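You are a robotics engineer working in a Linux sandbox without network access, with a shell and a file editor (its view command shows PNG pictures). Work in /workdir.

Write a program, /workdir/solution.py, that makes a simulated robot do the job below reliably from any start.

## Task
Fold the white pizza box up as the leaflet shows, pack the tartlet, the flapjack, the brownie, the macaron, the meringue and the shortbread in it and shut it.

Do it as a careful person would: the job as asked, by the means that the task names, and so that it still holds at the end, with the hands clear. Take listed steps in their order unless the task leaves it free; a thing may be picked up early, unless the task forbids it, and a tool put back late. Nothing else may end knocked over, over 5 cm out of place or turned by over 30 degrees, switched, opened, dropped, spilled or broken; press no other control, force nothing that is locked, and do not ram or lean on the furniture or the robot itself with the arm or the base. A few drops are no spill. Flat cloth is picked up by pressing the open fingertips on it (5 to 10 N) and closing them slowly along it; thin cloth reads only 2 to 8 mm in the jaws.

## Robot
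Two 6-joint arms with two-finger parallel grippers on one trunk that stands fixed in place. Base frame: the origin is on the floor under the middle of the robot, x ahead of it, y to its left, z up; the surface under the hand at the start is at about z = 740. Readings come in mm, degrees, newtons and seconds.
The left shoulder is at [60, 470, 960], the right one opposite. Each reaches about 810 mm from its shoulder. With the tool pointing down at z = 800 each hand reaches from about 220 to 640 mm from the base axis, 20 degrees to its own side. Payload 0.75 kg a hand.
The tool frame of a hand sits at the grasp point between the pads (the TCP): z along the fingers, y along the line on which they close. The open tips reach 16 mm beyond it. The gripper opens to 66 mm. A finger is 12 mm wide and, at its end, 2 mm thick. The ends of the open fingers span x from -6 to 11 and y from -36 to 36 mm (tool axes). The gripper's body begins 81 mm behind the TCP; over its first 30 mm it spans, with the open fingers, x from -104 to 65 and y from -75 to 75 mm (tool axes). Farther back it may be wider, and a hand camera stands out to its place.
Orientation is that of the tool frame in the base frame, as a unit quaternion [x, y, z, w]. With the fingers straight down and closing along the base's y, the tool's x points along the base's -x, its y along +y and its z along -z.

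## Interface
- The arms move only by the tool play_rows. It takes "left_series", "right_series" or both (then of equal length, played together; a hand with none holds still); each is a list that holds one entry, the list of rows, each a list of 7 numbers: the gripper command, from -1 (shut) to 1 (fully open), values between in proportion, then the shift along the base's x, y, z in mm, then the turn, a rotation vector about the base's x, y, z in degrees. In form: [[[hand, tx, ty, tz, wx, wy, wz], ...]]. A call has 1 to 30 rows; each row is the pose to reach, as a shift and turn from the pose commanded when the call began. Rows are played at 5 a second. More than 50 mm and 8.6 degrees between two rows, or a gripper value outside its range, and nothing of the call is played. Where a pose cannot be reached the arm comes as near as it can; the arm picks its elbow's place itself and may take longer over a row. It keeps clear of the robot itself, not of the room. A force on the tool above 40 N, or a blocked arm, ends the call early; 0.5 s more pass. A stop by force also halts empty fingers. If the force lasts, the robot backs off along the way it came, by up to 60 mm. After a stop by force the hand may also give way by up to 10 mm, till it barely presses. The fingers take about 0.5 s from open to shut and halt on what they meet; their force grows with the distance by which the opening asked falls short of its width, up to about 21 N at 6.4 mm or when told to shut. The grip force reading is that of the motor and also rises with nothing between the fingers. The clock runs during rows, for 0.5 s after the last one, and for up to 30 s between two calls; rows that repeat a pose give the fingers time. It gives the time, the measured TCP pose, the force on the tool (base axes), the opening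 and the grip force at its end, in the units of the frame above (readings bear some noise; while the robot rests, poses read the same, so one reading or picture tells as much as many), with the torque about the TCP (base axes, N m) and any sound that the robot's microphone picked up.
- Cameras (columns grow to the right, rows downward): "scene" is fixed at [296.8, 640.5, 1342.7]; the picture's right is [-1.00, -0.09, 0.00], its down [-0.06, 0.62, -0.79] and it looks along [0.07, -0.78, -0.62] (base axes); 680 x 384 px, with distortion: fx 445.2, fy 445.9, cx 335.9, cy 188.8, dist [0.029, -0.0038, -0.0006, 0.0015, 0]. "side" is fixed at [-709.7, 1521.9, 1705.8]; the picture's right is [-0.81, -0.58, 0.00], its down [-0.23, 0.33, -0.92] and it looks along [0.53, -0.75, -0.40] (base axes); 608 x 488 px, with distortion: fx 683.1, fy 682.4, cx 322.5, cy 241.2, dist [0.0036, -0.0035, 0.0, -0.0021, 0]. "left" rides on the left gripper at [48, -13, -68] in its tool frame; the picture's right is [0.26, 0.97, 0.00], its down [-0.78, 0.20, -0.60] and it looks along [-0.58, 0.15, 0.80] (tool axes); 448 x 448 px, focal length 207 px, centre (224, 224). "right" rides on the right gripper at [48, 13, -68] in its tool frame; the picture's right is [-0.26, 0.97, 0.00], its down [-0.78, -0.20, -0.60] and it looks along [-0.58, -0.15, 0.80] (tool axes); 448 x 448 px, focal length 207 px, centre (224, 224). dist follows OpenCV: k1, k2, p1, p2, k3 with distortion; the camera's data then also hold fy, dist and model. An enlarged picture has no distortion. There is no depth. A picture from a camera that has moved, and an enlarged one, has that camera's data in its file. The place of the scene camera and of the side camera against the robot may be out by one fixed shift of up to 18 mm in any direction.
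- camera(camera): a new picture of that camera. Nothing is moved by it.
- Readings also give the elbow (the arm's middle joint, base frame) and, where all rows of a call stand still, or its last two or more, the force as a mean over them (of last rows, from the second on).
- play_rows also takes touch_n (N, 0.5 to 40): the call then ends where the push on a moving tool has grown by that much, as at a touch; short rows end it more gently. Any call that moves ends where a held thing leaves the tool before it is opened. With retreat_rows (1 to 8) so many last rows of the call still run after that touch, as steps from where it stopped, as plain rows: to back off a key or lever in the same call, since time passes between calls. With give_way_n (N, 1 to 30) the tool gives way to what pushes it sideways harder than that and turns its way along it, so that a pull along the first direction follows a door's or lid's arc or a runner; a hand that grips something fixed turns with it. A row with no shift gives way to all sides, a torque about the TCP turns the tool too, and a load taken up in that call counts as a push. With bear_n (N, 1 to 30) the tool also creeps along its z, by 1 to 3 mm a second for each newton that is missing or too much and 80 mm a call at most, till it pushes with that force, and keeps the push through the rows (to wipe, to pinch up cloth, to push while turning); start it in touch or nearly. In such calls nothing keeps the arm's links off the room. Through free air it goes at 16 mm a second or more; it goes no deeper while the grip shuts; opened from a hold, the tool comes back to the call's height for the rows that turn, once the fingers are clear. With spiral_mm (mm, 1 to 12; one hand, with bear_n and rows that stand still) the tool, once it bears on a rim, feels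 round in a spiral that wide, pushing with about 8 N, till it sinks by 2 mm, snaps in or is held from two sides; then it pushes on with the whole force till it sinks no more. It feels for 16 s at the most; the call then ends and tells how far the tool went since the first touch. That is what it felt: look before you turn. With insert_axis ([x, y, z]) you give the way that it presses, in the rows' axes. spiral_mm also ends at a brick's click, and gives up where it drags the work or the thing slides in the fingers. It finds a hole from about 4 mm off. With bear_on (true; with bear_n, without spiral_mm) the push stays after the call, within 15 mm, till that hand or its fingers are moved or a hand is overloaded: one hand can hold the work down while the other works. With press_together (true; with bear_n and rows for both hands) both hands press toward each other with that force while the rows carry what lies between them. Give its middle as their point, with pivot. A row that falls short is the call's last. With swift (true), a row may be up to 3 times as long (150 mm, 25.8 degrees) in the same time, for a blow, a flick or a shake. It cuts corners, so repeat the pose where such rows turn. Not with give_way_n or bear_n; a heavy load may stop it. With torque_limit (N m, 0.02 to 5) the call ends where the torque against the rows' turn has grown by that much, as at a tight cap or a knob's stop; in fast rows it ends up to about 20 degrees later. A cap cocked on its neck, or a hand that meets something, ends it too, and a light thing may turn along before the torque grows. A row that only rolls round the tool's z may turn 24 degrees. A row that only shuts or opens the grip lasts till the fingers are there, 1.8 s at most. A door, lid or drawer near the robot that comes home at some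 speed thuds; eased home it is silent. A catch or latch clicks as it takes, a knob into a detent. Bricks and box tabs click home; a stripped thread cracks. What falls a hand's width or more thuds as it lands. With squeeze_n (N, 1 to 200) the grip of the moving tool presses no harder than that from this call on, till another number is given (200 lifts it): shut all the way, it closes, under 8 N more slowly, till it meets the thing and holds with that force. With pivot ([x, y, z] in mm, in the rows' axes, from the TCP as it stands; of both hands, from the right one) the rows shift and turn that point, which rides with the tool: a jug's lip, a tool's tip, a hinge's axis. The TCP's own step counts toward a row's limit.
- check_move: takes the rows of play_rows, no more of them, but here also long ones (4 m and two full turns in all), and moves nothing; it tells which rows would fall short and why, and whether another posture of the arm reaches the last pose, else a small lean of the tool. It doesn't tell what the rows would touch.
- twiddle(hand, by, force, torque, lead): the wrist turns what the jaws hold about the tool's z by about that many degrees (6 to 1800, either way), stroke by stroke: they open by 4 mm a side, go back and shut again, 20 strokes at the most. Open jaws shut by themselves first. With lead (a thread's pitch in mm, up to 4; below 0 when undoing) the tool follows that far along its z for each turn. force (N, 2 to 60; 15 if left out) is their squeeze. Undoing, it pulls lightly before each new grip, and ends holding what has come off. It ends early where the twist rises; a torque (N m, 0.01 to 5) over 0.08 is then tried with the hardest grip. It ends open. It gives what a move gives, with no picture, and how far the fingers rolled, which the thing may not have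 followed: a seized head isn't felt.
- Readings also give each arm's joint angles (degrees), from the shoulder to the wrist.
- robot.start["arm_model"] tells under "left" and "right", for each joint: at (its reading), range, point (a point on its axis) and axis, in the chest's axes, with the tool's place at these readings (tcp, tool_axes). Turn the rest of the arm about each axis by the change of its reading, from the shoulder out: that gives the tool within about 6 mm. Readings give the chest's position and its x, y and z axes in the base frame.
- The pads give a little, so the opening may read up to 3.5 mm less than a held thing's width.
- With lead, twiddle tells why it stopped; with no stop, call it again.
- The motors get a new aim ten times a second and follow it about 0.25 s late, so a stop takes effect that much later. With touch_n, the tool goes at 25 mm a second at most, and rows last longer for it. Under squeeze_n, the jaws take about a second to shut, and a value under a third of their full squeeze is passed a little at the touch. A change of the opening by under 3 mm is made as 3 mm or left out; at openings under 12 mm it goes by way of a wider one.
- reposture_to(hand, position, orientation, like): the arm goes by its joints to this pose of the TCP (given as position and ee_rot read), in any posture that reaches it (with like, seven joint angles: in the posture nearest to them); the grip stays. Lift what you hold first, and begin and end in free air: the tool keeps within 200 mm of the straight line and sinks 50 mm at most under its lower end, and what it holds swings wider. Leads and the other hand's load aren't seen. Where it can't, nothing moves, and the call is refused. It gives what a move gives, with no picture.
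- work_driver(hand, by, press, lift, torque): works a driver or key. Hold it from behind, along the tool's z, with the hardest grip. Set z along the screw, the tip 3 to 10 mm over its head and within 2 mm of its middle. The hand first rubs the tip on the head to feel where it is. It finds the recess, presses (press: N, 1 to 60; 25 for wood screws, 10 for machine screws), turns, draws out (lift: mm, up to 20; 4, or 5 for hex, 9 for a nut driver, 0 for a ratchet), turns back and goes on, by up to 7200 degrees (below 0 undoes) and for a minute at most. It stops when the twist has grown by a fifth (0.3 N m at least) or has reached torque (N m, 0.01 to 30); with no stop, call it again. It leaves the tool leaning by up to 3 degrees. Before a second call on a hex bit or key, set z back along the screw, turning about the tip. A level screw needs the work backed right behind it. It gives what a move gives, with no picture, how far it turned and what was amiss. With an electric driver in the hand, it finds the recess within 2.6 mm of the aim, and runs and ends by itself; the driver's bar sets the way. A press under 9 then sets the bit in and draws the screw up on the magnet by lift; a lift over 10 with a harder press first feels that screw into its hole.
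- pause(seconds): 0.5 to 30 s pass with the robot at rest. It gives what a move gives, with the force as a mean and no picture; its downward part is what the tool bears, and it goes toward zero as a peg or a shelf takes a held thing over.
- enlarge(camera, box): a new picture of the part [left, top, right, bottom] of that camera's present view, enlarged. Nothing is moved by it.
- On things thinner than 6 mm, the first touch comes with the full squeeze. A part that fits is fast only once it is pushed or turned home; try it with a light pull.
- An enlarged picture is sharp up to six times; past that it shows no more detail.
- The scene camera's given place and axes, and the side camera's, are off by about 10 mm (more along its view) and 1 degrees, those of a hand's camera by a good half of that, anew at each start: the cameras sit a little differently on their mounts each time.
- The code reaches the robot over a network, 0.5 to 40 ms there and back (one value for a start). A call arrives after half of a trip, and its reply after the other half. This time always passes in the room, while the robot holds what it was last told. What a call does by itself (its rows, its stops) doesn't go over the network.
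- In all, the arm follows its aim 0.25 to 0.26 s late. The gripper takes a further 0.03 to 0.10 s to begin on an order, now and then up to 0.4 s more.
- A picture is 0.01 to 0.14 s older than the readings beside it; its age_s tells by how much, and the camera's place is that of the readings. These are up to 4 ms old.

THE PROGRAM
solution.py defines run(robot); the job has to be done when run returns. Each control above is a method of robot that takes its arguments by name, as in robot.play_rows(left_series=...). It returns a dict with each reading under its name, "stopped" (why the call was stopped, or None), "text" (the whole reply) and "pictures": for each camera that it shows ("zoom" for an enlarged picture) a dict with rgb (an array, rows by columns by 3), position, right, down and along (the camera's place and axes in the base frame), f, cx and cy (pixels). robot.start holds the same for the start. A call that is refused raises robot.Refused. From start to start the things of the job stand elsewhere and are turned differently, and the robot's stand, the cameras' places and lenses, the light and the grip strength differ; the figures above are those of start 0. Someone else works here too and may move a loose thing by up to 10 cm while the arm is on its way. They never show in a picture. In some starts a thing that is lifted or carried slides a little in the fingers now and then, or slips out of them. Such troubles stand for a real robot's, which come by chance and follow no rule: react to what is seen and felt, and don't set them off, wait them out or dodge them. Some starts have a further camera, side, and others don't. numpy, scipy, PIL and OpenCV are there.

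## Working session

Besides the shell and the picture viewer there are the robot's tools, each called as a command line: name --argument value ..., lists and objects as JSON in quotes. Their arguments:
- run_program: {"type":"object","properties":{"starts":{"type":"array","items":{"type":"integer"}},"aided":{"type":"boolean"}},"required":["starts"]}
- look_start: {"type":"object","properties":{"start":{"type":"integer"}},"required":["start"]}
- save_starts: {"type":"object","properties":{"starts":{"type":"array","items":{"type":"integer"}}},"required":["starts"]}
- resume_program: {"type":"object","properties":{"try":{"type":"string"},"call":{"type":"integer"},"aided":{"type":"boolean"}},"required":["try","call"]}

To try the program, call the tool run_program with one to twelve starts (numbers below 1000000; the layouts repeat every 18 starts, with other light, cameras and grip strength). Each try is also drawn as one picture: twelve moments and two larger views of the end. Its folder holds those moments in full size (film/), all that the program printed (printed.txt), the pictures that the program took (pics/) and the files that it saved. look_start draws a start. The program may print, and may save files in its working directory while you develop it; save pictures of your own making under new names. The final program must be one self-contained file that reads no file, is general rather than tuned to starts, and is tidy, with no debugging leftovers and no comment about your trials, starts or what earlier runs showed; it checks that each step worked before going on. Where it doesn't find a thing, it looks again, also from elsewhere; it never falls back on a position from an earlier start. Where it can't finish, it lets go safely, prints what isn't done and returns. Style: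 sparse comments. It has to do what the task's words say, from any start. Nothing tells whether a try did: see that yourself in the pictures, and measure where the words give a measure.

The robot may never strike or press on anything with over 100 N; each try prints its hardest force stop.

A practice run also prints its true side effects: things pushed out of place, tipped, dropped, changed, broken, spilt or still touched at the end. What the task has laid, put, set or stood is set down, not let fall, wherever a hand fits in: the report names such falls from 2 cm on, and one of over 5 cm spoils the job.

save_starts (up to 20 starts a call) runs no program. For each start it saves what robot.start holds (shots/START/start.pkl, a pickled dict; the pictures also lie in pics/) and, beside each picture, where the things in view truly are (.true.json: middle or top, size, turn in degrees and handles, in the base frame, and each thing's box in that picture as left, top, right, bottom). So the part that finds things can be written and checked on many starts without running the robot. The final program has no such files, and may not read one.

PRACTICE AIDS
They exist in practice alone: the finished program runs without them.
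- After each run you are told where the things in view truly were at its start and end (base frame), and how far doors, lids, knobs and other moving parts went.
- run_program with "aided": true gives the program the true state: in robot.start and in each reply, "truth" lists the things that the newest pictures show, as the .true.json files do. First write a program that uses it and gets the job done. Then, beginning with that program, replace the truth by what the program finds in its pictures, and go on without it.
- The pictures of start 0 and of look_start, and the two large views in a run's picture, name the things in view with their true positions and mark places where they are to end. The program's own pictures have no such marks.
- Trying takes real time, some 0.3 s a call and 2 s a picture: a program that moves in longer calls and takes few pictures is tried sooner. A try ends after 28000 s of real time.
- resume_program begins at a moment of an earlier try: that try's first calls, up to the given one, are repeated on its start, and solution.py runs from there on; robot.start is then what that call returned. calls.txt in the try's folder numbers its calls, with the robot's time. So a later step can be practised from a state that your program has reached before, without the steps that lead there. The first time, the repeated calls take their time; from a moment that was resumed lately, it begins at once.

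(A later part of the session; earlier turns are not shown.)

```bash
cd /workdir && ls && wc -l p/*.py && cat mk.py dbg.py
```

```text
Z.pkl
an1.py
an10.py
an2.py
an3.py
an4.py
an5.py
an6.py
an7.py
an8.py
an9.py
cal84.pkl
cl.py
dbg.py
dbg_cal.py
dry.py
fit5.pkl
lay.py
lg.py
lib.py
lp.py
mk.py
mk0.sh
mont.py
off.py
ov.py
p
p_old1
pics
rect.py
rl.py
runs
shots
sol_088.py
solution.py
src
start0
t1.py
t10.py
t11.py
t12.py
t13.py
t14.py
t15.py
t16.py
t17.py
t2.py
t3.py
t4.py
t5.py
t6.py
t7.py
t8.py
t9.py
tools_truth.py
truepose.npy
v
x_map.py
   100 p/a_geo.py
   126 p/b_box.py
   238 p/c_arm.py
   256 p/d_see.py
    55 p/e_cal.py
    67 p/e_food.py
   104 p/f_room.py
   314 p/g_bench.py
   241 p/h_fold.py
   133 p/i_front.py
   184 p/j_lid.py
   209 p/k_pack.py
    91 p/y_run.py
  2118 total
"""python3 mk.py [last=N] [RUN_startS:CALL ...] [extra.py]  -> solution.py with the development wrapper"""
import sys,glob,pickle
src=''.join(open(f).read() for f in sorted(glob.glob('/workdir/p/[a-y]_*.py')))+open('/workdir/dbg.py').read()
last=99; res=[]
for a in sys.argv[1:]:
    if a.startswith('last='): last=int(a[5:])
    elif a.endswith('.py'): src+=open(a).read()
    else:
        d,c=a.split(':'); sn=pickle.load(open(f'/workdir/runs/{d}/log.pkl','rb'))[0]
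        if c[0]=='s': c=min(k for k in sn if pickle.loads(sn[k])[0]>=int(c[1:]))
        c=max(k for k in sn if k<=int(c)); res.append(sn[c]); print(d,'call',c,'step',pickle.loads(sn[c])[0])
src+=f'LAST={last}\nRESUME={res!r}\n'
compile(src,'solution.py','exec'); open('/workdir/solution.py','w').write(src)


# ================================================================ development only
import pickle, time, traceback
np.set_printoptions(suppress=True, linewidth=200, precision=1)
TN = {'right side': 'near wall', 'left side': 'far wall', 'right front ear': 'near front ear', 'left front ear': 'far front ear',
      'right back ear': 'near back ear', 'left back ear': 'far back ear', 'front wall': 'front', 'wall top': 'rim', 'inner wall': 'inner',
      'back wall': 'back', 'lid': 'lid', 'right lid wing': 'near wing', 'left lid wing': 'far wing', 'lid flap': 'flap'}
def short(n): return ''.join(w[0] for w in n.split()) + n.split()[-1][1] if ' ' in n else n
class D: n = 0; snaps = {}; looks = []; bench = None; step = 0; truth = {}; box = None; things = {}; calls = []; tb = None
def say(*a, loud=False):
    with open('log.txt', 'a') as f: print(f"#{D.n} {D.bench.link.last.get('time', 0):.0f}s", *a, file=f)
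    if loud: print(f"#{D.n}", *a)
def safe(f):
    try: return f()
    except Exception as e: return 'DBG ' + repr(e)
def state():
    b = D.bench
    arms = {h.arm.name: {k: v for k, v in h.arm.__dict__.items() if k != 'link'} for h in (b.right, b.left)}
    for a in arms.values(): a['chain'] = a['chain'].__dict__
    rest = {k: v for k, v in b.__dict__.items() if k not in ('link', 'right', 'left', 'room')}
    return pickle.dumps((D.step, D.n, arms, rest, b.room and b.room.__dict__, {k: v for k, v in b.link.last.items() if k not in ('pictures', 'truth', 'arm_model')}))
def restore(robot, blob):
    D.step, D.n, arms, rest, room, last = pickle.loads(blob)
    b = Bench.__new__(Bench); b.link = Link(robot); b.link.last = last; b.__dict__.update(rest)
    b.room = None
    if room: b.room = Room.__new__(Room); b.room.__dict__.update(room)
    for n, st in arms.items():
        h = Hand.__new__(Hand); h.bench = b; h.arm = Arm.__new__(Arm); h.arm.__dict__.update(st); h.arm.link = b.link; b.link.arms.append(h.arm)
        h.arm.chain = Chain.__new__(Chain); h.arm.chain.__dict__.update(st['chain']); setattr(b, n, h)
    return b
_call = Link.__call__
def call(self, control, **kw):
    D.n += 1; r = _call(self, control, **kw)
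    for t in r.get('truth') or []:
        D.things[t['name']] = t
        if 'now' in t: D.truth[TN[t['name'][16:]]] = t['now']
    if 'right_position' in r: D.calls.append((D.n, control, {k: v for k, v in r.items() if k not in ('pictures', 'truth', 'text')}))
    if r.get('stopped'): say('STOP', r['stopped'][:90])
    if 'heard' in r['text']: say([l for l in r['text'].split('\n') if 'heard' in l])
    if control == 'pause': D.snaps[D.n] = state()
    return r
Link.__call__ = call
_lose = Arm.lose
def lose(self, why):
    if not self.link.last['stopped']: say('LOST', self.name, why, self.goal[:3, 3], self.pose[:3, 3], self.joints, self.planned)
    _lose(self, why)
Arm.lose = lose
_look = Arm.look
def look(self):
    v = _look(self); D.looks.append((D.n, self.name, v.joints, v.width, dict(D.truth), {k: t for k, t in D.things.items() if 'now' not in t})); return v
Arm.look = look
_glance = Bench.glance
_S = Sighting.__init__
def S(self, *a, **k): _S(self, *a, **k); D.sightings.append(self)
D.sightings = []
def glance(self, hand, *a, **k):
    p0, d0 = self.pose, dict(self.doubts); D.sightings = []; Sighting.__init__ = S; ok = _glance(self, hand, *a, **k); Sighting.__init__ = _S
    def tell():
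        s = max(D.sightings, key=lambda s: (s.angles is self.angles, s.score())); n = len(D.sightings)
        show = [n for n in self.doubts if d0[n] > 2 or abs(s.angles[n] - D.truth.get(n, s.angles[n])) > 3]
        return ' '.join(map(str, ['see' if ok else 'BLIND', hand.arm.name[0], *s.pose.round().astype(int), 'd%.0f' % np.linalg.norm(s.pose - p0), '%.2f/%d' % (s.agreement(), s.seen.sum()) + '*' * int(n > 1),
            *['%s %.0f(%.0f)' % (short(n), s.angles[n], D.truth.get(n, np.nan)) + '?' * int(s.doubt[n] > 2.5) for n in show]]))
    say(safe(tell)); D.sightings = []; return ok
Bench.glance = glance
_move = Bench.move_box
def move_box(self, grip, target):
    say('MOVE', self.pose.round(), '->', target, 'grip', grip[:3, 3]); _move(self, grip, target)
Bench.move_box = move_box
def trace(cls, name, after=lambda self, r, *a: ''):
    f = getattr(cls, name)
    def g(self, *a, **k):
        r = f(self, *a, **k); say(' ', name, getattr(self, 'name', ''), safe(lambda: after(self, r, *a))); return r
    setattr(cls, name, g)
trace(Flap, 'feel', lambda s, r: 'level %.1f skew %.1f' % (s.level, s.skew))
trace(Flap, 'overbend', lambda s, r, top: 'top %.0f %.0f' % (top, r))
_letgo = Flap.let_go
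def let_go(self): say('  bite', self.name, 'tilt %.0f w %.1f x %.1f extra %.0f' % (self.stance[1], self.hand.arm.width, self.tip(-1)[0], self.extra)); _letgo(self)
Flap.let_go = let_go
trace(Bench, 'calibrate', lambda s, r: (s.pose.round(), {k: round(float(v), 2) for k, v in s.room.__dict__.items() if 'tray' not in k}))
def tr(*names): return ' '.join('%s=%.0f' % (short(n), D.truth.get(n, np.nan)) for n in names)
def peek(): D.bench.link('camera', camera='scene') if D.bench.link.robot.start.get('truth') is not None or D.truth else 0
def food(name):
    t = [t for k, t in D.things.items() if name in k]
    return np.r_[t[0]['centre'], t[0]['yaw']] if t else np.full(4, np.nan)
def at(hand): return (hand.pose[:3, 3], 'w%.1f' % hand.arm.width, hand.arm.force)
trace(Front, 'lift'); trace(Front, 'roll_over', lambda s, r: (s.tip, s.push)); trace(Front, 'latch', lambda s, r: r)
trace(Lid, 'lift_by_flap'); trace(Lid, 'push_upright'); trace(Lid, 'tuck', lambda s, r: r); trace(Lid, 'press_home')
trace(Packer, 'take', lambda s, r: '%s %s w%.1f pick %s true %s' % (r, s.hand.arm.name[0], s.hand.arm.width, s.pick, food(s.name)))
trace(Packer, 'set_down', lambda s, r: 'put %s' % s.put); trace(Packer, 'recover'); trace(Packer, 'locate', lambda s, r: s.bench.pastries[s.name])
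trace(Bench, 'check_packed', lambda s, r: {k[:2]: (v.round().astype(int).tolist(), (food(k) - np.r_[s.pastries[k][:2], TABLE, 0]).round().tolist()) for k, v in s.packed.items()})
trace(Bench, 'find_pastries', lambda s, r, n: {k[:2]: (food(k)[:2] - v[:2]).round().tolist() for k, v in s.pastries.items()})
def run(robot):
    if RESUME:
        key = lambda r: np.r_[r['right_position'], r['left_position']]
        blob = min(RESUME, key=lambda b: abs(key(pickle.loads(b)[-1]) - key(robot.start)).sum() + abs(pickle.loads(b)[-1]['time'] - robot.start['time']))
        D.bench = restore(robot, blob)
    else:
        D.bench = Bench(robot)
    try:
        if 'main' in globals(): main(D.bench)
        else:
            for D.step in range(D.step, min(LAST, len(STEPS))):
                say('==', STEPS[D.step][0]); D.bench.pause(.5); attempt(D.bench, STEPS[D.step][1])
            D.step += 1; D.bench.pause(.5)
            if LAST > 7: D.bench.left.park(); D.bench.right.park()
            say('end', {short(k): v for k, v in D.truth.items() if abs(v) > 1}, loud=True)
    except Exception:
        say('EXC', traceback.format_exc()[-1500:]); print(D.n, STEPS[min(D.step, 7)][0], traceback.format_exc()[-220:])
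    finally:
        pickle.dump((D.snaps, D.looks, D.calls), open('log.pkl', 'wb'))
```

```bash
cd /workdir && cat p/a_geo.py p/b_box.py p/c_arm.py
```

```text
"""Fold a pizza box, pack six pastries in it and shut it. Lengths in mm, angles in degrees, forces in N."""
import cv2
import numpy as np
from scipy.optimize import least_squares
from scipy.spatial.transform import Rotation

X, Y, Z = np.eye(3)
TABLE = 740.0


class Failed(Exception):
    pass


class Blocked(Exception):
    pass


# ---------------------------------------------------------------- geometry

def rot(v):
    return cv2.Rodrigues(np.radians(np.asarray(v, float)))[0]


def rotvec(R):
    return np.degrees(cv2.Rodrigues(np.ascontiguousarray(R))[0][:, 0])


def frame(R=None, p=(0, 0, 0)):
    T = np.eye(4)
    T[:3, 3] = p
    if R is not None:
        T[:3, :3] = R
    return T


def shift(x=0, y=0, z=0):
    return frame(None, (x, y, z))


def about(point, turn):
    R = rot(turn)
    return frame(R, point - R @ point)


def inv(T):
    return frame(T[:3, :3].T, -T[:3, 3] @ T[:3, :3])


def apply(T, points):
    return np.asarray(points, float) @ T[:3, :3].T + T[:3, 3]


def nudge(T, d):
    return frame(rot(d[3:]) @ T[:3, :3], T[:3, 3] + d[:3])


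def delta(A, B):
    return np.r_[B[:3, 3] - A[:3, 3], rotvec(B[:3, :3] @ A[:3, :3].T)]


def gap(A, B):
    return np.linalg.norm(delta(A, B).reshape(2, 3), axis=1)


def blend(A, B, t):
    return nudge(A, t * delta(A, B))


def on_table(pose):
    return frame(rot(Z * pose[2]), (pose[0], pose[1], TABLE))


def cos(a):
    return np.cos(np.radians(a))


def sin(a):
    return np.sin(np.radians(a))


def ray(a):
    return np.array([cos(a), sin(a)])


def heading(v):
    return np.degrees(np.arctan2(v[1], v[0]))


def wrap(a):
    return (a + 180) % 360 - 180


def down(yaw=0):
    return rot(Z * yaw) @ np.diag([-1.0, 1, -1])


def tip_pose(point, R, y=0):
    """The hand's pose that puts a fingertip, y to the side of its middle, at the point."""
    return frame(R, np.asarray(point, float) - y * R[:, 1])


# ---------------------------------------------------------------- the box
# Box frame: origin under the middle of the base, +x to the "near" side, +y to the lid.

CARD = 2.8


def mirrored(half):
    return half + [(-x, y) for x, y in half[::-1]]


def box_panels():
    """name: (parent, point on the crease, direction away from it, outline of the flat panel)"""
    panels = {
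        'base': (None, None, None, mirrored([(101.5, -106.6), (101.5, 106.4)])),
        'front': ('base', (0, -106.6), -90, mirrored([(102.6, -154.6), (102.6, -106.6)])),
        'rim': ('front', (0, -154.6), -90, mirrored([(99, -161.4), (99, -154.6)])),
        'inner': ('rim', (0, -161.4), -90, mirrored([(40, -205.4), (41, -208.4), (70.5, -208.4), (71.5, -205.4),
                                                    (95.5, -205.4), (99, -161.4)])),
        'back': ('base', (0, 106.4), 90, mirrored([(101.6, 106.4), (101.6, 154.6)])),
        'lid': ('back', (0, 154.6), 90, mirrored([(98.3, 154.6), (98.3, 357.4)])),
        'flap': ('lid', (0, 357.4), 90, mirrored([(92.2, 357.4), (80.8, 397)])),
    }
    halves = {
        'wall': ('base', (101.5, 0), 0, [(101.5, -103.2), (149.6, -103.2), (149.6, 103.2), (101.5, 103.2)]),
        'front ear': ('wall', (125, -103.2), -90, [(104.6, -161.7), (137.5, -161.7), (147.3, -142),
                                                  (147.3, -103.2), (104.6, -103.2)]),
        'back ear': ('wall', (125, 103.2), 90, [(104.8, 103.2), (147.8, 103.2), (147.8, 138.5),
                                                (137.8, 157.8), (105, 157.8)]),
        'wing': ('lid', (98.3, 270), 0, [(98.3, 160.4), (106.1, 162.4), (115, 169.2), (127.1, 185.5),
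                                         (137.4, 204), (137.4, 335), (98.3, 350)]),
    }
    for side, s in (('near ', 1), ('far ', -1)):
        for name, (parent, (x, y), way, outline) in halves.items():
            panels[side + name] = (side + parent if parent == 'wall' else parent, (s * x, y),
                                   way or 90 - 90 * s, [(s * u, v) for u, v in outline[::s]])
    return panels


PANELS = box_panels()
NAMES = list(PANELS)
SLOTS = [[(x, -101.4), (x, -97.1), (x + 36.2, -97.1), (x + 36.2, -101.4)] for x in (37.8, -74)]
PLAN_SCALE, PLAN_ORIGIN = 4, np.array([155, 215])


def plan_cell(points):
    return (np.asarray(points) + PLAN_ORIGIN) * PLAN_SCALE


def box_plan():
    plan = np.full((620 * PLAN_SCALE, 310 * PLAN_SCALE), -1, np.int8)
    shapes = [(k, PANELS[name][3]) for k, name in enumerate(NAMES)] + [(-1, slot) for slot in SLOTS]
    for k, outline in shapes:
        cv2.fillPoly(plan, [np.int32(plan_cell(outline) * 8 - 4)], k, shift=3)
    return plan


PLAN = box_plan()


def panel_at(points):
    cell = np.clip(plan_cell(points), 0, np.array(PLAN.shape[::-1]) - 1).astype(int)
    return PLAN[cell[..., 1], cell[..., 0]]


def box_edges(step=5):
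    """Points along the edges of both faces of all panels: panel, point, direction, is it a crease."""
    rows = []
    for k, outline in [(k, PANELS[name][3]) for k, name in enumerate(NAMES)] + [(0, slot) for slot in SLOTS]:
        outline = np.array(outline, float)
        for a, b in zip(outline, np.roll(outline, -1, 0)):
            length = np.linalg.norm(b - a)
            n, d = int(length / step), (b - a) / length
            for t in (np.arange(n) + .5) / max(n, 1):
                p = a + t * (b - a)
                crease = panel_at(p + .8 * np.array([d[1], -d[0]])) >= 0
                rows += [(k, *p, z, *d, 0, crease) for z in (0, CARD)]
    rows = np.array(rows)
    return rows[:, 0].astype(int), rows[:, 1:4], rows[:, 4:7], rows[:, 7] > 0


EDGE_PANEL, EDGE_POINT, EDGE_WAY, EDGE_CREASE = box_edges()


def panel_frames(angles, base=np.eye(4)):
    frames = {'base': base}
    for name, (parent, point, way, _) in list(PANELS.items())[1:]:
        a = angles.get(name, 0)
        frames[name] = frames[parent]
        if a:
            frames[name] = frames[name] @ about(np.array([*point, CARD / 2]), a * np.array([sin(way), -cos(way), 0]))
    return frames


def hangs_on(name, others):
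    return name is not None and (name in others or hangs_on(PANELS[name][0], others))


def panel_bounds(outline):
    """The planes (normal, distance) round a panel: its two faces, then the sides of its convex hull."""
    hull = cv2.convexHull(np.float32(outline))[:, 0]
    ways = np.roll(hull, -1, 0) - hull
    normals = np.c_[ways[:, 1], -ways[:, 0]] / np.linalg.norm(ways, axis=1)[:, None]
    sides = [(*n, 0, n @ p) for n, p in zip(normals, hull)]
    return [(0, 0, -1, 0), (0, 0, 1, CARD)] + (2 * sides)[:8]


BOUNDS = np.array([panel_bounds(PANELS[name][3]) for name in NAMES], np.float32)


def cast(frames, origin, rays):
    """What each ray meets first: its depth, and whether that is a white face."""
    start = np.einsum('ki,kij->kj', origin - frames[:, :3, 3], frames[:, :3, :3])
    room = BOUNDS[..., 3] - np.einsum('kpi,ki->kp', BOUNDS[..., :3], start)
    rate = np.float32(BOUNDS[..., :3] @ frames[:, :3, :3].transpose(0, 2, 1)) @ np.float32(rays.T) + np.float32(1e-12)
    t = np.float32(room[..., None]) / rate
    entries = np.where(rate < 0, t, -np.inf)
    entry = entries.max(1)
    depth = np.where((entry > 0) & (entry < np.where(rate > 0, t, np.inf).min(1)), entry, np.inf)
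    first, n = depth.argmin(0), np.arange(len(rays))
    depth = depth[first, n]
    point = start[first] + np.minimum(depth, 1e4)[:, None] * np.einsum('ni,nij->nj', rays, frames[first, :3, :3])
    card = panel_at(point[:, :2]) >= 0
    face = entries[first, :, n].argmax(1) < 2
    return np.where(face & ~card, np.inf, depth), face & card & np.isfinite(depth)


# ---------------------------------------------------------------- the arms

JOINTS = [0, 1, 3, 4, 5, 6]
STIFFNESS = np.array([1.5, 4.8, 4.0, 1.0, 1.9, .3])    # N m per degree
SAG = np.array([0, -.14, -.16, -.7, -.4, 0])           # degrees per N m of own weight
FRICTION = np.array([.26, .17, .2, .22, .18, .33])     # degrees
LOAD_FRICTION = np.array([0, .078, .11, 0, 0, 0])      # degrees per N m
TIPS = shift(3, 0, 16)    # a hand's pose is that of the point between its fingertips
WRIST, NEAREST, REACH, ELBOW_BEND = 216, 150, 592, 13


class Chain:
    def __init__(self, start, name):
        model = start['arm_model'][name]
        chest = frame(Rotation.from_matrix(np.array(start['chest axes']).T).as_matrix(), start['chest position'])
        self.at, self.range = np.array(model['at'])[JOINTS], np.array(model['range'])[JOINTS]
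        self.points = apply(chest, model['point'])[JOINTS]
        axes = np.array(model['axis'])[JOINTS] @ chest[:3, :3].T
        self.axes = axes / np.linalg.norm(axes, axis=1)[:, None]
        self.tool = chest @ frame(Rotation.from_matrix(np.array(model['tool_axes']).T).as_matrix(), model['tcp'])
        self.shoulder, self.range[2, 0] = self.points[1], ELBOW_BEND

    def links(self, q):
        T, points, axes = np.eye(4), [], []
        for point, axis, turn in zip(self.points, self.axes, q - self.at):
            points.append(T[:3, :3] @ point + T[:3, 3])
            axes.append(T[:3, :3] @ axis)
            T = T @ about(point, axis * turn)
        return T @ self.tool, np.array(points), np.array(axes)

    def pose(self, q):
        return self.links(q)[0]

    def jacobian(self, q):
        T, points, axes = self.links(q)
        return T, np.vstack([np.radians(np.cross(axes, T[:3, 3] - points)).T, axes.T])

    def weight(self, q):
        T, p, axes = self.links(q)
        mass = np.array([.79, .32, .41, .12, .62])
        centre = np.array([.3 * p[1] + .7 * p[2], .65 * p[2] + .35 * p[4], .17 * p[2] + .83 * p[4],
                           *apply(T, [(0, 0, -160), (-25, 0, -100)])])
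        arm = np.einsum('jk,k,jki->ji', np.triu(np.ones((6, 5)), -1), mass, centre[None] - p[:, None])
        return 9.81e-3 * (arm[:, 0] * axes[:, 1] - arm[:, 1] * axes[:, 0])

    def solve(self, T, q):
        q, weights = np.array(q, float), np.array([1, 1, 1, 3, 3, 3])
        for _ in range(40):
            now, J = self.jacobian(q)
            e, J = delta(now, T), J * weights[:, None]
            for _ in range(2):
                d = np.linalg.solve(J.T @ J + .02 * np.eye(6), J.T @ (e * weights))
                J = J * (np.clip(q + 1e-3 * np.sign(d), *self.range.T) != q)
            if abs(d).max() < .004:
                break
            q = np.clip(q + d * min(1, 15 / abs(d).max()), *self.range.T)
        return q


class Link:
    """Passes calls to the robot and keeps its last readings."""

    def __init__(self, robot):
        self.robot, self.last, self.arms = robot, robot.start, []

    def __call__(self, control, **arguments):
        reply = getattr(self.robot, control)(**arguments)
        if 'right_position' in reply:
            self.last = reply
        return reply


class Arm:
    """Moves the true tool: undoes the joints' offsets, and leads the soft joints by their sag, friction and load."""

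    def __init__(self, link, name):
        self.link, self.name = link, name
        link.arms.append(self)
        self.chain = Chain(link.last, name)
        self.shoulder = self.chain.shoulder
        self.nominal_mount = inv(self.read() @ TIPS) @ camera_pose(link.last['pictures'][name])
        self.calibrate(np.zeros(18))
        self.opening, self.trim, self.slip = self.width, np.zeros((2, 6)), np.zeros(6)
        self.command, self.loaded, self.goal, self.planned = None, False, self.pose, self.joints

    def calibrate(self, errors):
        self.errors, self.offsets = errors, errors[:6]
        self.base = shift(*errors[6:9]) @ about(self.shoulder, errors[9:12])
        self.mount = nudge(self.nominal_mount, errors[12:])

    def read(self):
        last = self.link.last
        return frame(Rotation.from_quat(last[self.name + '_ee_rot']).as_matrix(), last[self.name + '_position'])

    @property
    def joints(self):
        q = np.array(self.link.last[self.name + '_joint angles'])[JOINTS]
        T, J = self.chain.jacobian(q)
        return q + np.linalg.solve(J.T @ J + np.eye(6), J.T @ delta(T, self.read()))

    @property
    def pose(self):
        return self.pose_at(self.joints)

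    @property
    def width(self):
        return self.link.last[self.name + '_width']

    @property
    def force(self):
        return np.array(self.link.last[self.name + '_ft_force'])

    @property
    def balls(self):
        """Balls (centre, radius) that cover the hand and the forearm."""
        hand = np.array([(-.08 * h, side * (self.width / 2 + 1 + .2 * h), -h, 7 + .3 * h)
                         for side in (1, -1) for h in (3, 12, 24, 38, 56, 78)]
                        + [(0, 42, -110, 45), (0, -42, -110, 45), (50, 0, -100, 42), (-62, 0, -128, 58), (0, 0, -165, 55)])
        forearm = np.linspace(apply(self.pose, (0, 0, -WRIST)), self.link.last[self.name + '_elbow'], 6)
        return np.r_[np.c_[apply(self.pose, hand[:, :3]), hand[:, 3]], np.c_[forearm, np.full(6, 55)]]

    def pose_at(self, q):
        return self.base @ self.chain.pose(q + self.offsets) @ TIPS

    def joints_for(self, T, near):
        return self.chain.solve(inv(self.base) @ T @ inv(TIPS), near + self.offsets) - self.offsets

    def roll(self, T):
        wrist = apply(T, (0, 0, -WRIST))
        return wrap(heading(wrist - self.shoulder) - heading((T[1, 1] - T[0, 0], -T[1, 0] - T[0, 1])))

    def posture(self, T):
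        sign = self.chain.axes[0, 2]
        bearing = heading(apply(T, (0, 0, -WRIST)) - self.shoulder)
        return self.joints_for(T, np.array([sign * bearing, 20, 80, 0, 80, np.clip(sign * self.roll(T), -170, 170)]))

    def slack(self, T):
        """How far the wrist is from the limits of its reach and of its bend, for one pose or many."""
        tool = T[..., :3, 2]
        wrist = T[..., :3, 3] - WRIST * tool - self.shoulder
        far, out = np.linalg.norm(wrist, axis=-1), np.linalg.norm(wrist[..., :2], axis=-1)
        forearm = np.arctan2(wrist[..., 2], out) - np.arccos(np.minimum(far / 606, 1))
        bend = np.degrees(np.arccos(np.clip((wrist * tool)[..., :2].sum(-1) / out * np.cos(forearm)
                                            + tool[..., 2] * np.sin(forearm), -1, 1)))
        return np.min([REACH - far, out - NEAREST, 4 * (bend - 12), 4 * (122 - bend)], 0)

    def resync(self):
        """Gives the robot a known commanded pose again; only in free air."""
        target = shift(z=6) @ self.read()
        like = np.insert(self.posture(self.pose), 2, 0)
        like[6] += 360 * np.round((self.joints[5] - like[6]) / 360)
        self.link('reposture_to', hand=self.name, position=target[:3, 3].tolist(),
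                  orientation=Rotation.from_matrix(target[:3, :3]).as_quat().tolist(),
                  like=like.tolist())
        self.command, self.synced, self.loaded, self.goal = target, True, False, self.pose

    def lead(self, q, torque=0):
        weight = self.chain.weight(q)
        return SAG * weight + (FRICTION + LOAD_FRICTION * abs(weight - torque)) * self.slip + torque / STIFFNESS

    def play(self, poses, openings=None, push=(0, 0, 0), finger=0, **options):
        """Follows the poses, pushing with the given force at the given fingertip (-1, 0 or 1)."""
        if self.command is None:
            self.resync()
        push = np.broadcast_to(np.asarray(push, float), (len(poses), 3))
        openings = np.broadcast_to(np.clip(self.opening if openings is None else openings, 0, 66), len(poses))
        loaded, before = bool(push.any()), self.joints
        q = self.planned if loaded and self.loaded else before
        rows, last, travel = [], self.command, np.zeros(6)
        limit = np.array([48, 8.3]) * (3 if options.get('swift') else 1)
        for T, force, opening in zip(poses, push, openings):
            d = self.joints_for(T, q) - q
            q, travel = q + d, np.where(travel * d < 0, 0, travel) + d
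            self.slip = np.sign(d) + (self.slip - np.sign(d)) * np.exp(-abs(d) / (.25 if loaded else .06))
            J = self.chain.jacobian(q)[1]
            moment = np.cross(T[:3, :3] @ apply(TIPS, Y * finger * opening / 2), force)
            torque = (np.degrees(J[:3].T @ force) + J[3:].T @ moment) / 1000
            aim = q + self.lead(q, torque) + self.trim[0] * (1 - self.slip) / 2 + self.trim[1] * (1 + self.slip) / 2
            target = self.chain.pose(aim)
            n = int(max(1, *np.ceil(gap(last, target) / limit)))
            rows += [(blend(last, target, k / n), self.opening + (opening - self.opening) * k / n)
                     for k in range(1, n + 1)]
            last, self.opening = target, float(opening)
        self.planned, self.goal, self.loaded = q, poses[-1], loaded
        self.send(rows, options)
        if not loaded:
            q = self.joints
            if abs(q - self.planned).max() > 15:
                self.lose('astray')
            self.trim *= np.exp(-abs(q - before) / 30)
            miss = np.clip(aim - q - self.lead(q), -1, 1)
            for k, way in enumerate((-1, 1)):
                self.trim[k] += np.where((self.slip * way > .7) & (travel * way > .08), .7 * (miss - self.trim[k]), 0)
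        return self.link.last

    def send(self, rows, options):
        for k in range(0, len(rows), 30):
            series = [[w / 33 - 1, *delta(self.command, T).tolist()] for T, w in rows[k:k + 30]]
            reply = self.link('play_rows', **{self.name + '_series': [series]}, **options)
            self.command = rows[k:k + 30][-1][0]
            if reply['stopped'] or 'measured one' in reply['text']:
                self.lose(reply['stopped'] or 'out of reach')

    def lose(self, why):
        self.command, self.planned, self.goal = self.read(), self.joints, self.pose
        self.synced = self.loaded = False
        raise Blocked(f'{self.name} arm: {why}')

    def go(self, T, opening=None, step=30, turn=7, hold=0, **options):
        n = int(max(1, *np.ceil(gap(self.goal, T) / (step, turn))))
        return self.play([blend(self.goal, T, min(k / n, 1)) for k in range(1, n + 1 + hold)], opening, **options)

    def rise(self, height, **options):
        return self.go(shift(z=height) @ self.goal, **options)

    def fly(self, T, opening=None, speed=2):
        """A move in free air: straight for the tool, and by the joints for its turn."""
        if self.command is None or not self.synced:
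            self.resync()
        start, q = self.pose, self.joints
        turn = self.posture(T) - q
        n = int(max(abs(turn).max() / 7.5, gap(start, T)[0] / 35) / speed) + 1
        poses = [frame(self.pose_at(q + t * turn)[:3, :3], start[:3, 3] + t * (T[:3, 3] - start[:3, 3]))
                 for t in np.arange(1, n + 1) / n]
        self.play(poses, opening, **({'swift': True} if speed > 1 else {}))

    def settle(self, tries=2, tolerance=1):
        for _ in range(tries):
            miss = gap(self.pose, self.goal)
            if miss[0] < tolerance and miss[1] < .4 * tolerance:
                break
            self.play([self.goal])

    def look(self):
        self.link('pause', seconds=.7)
        return View(self, self.link('camera', camera=self.name)['pictures'][self.name])
```

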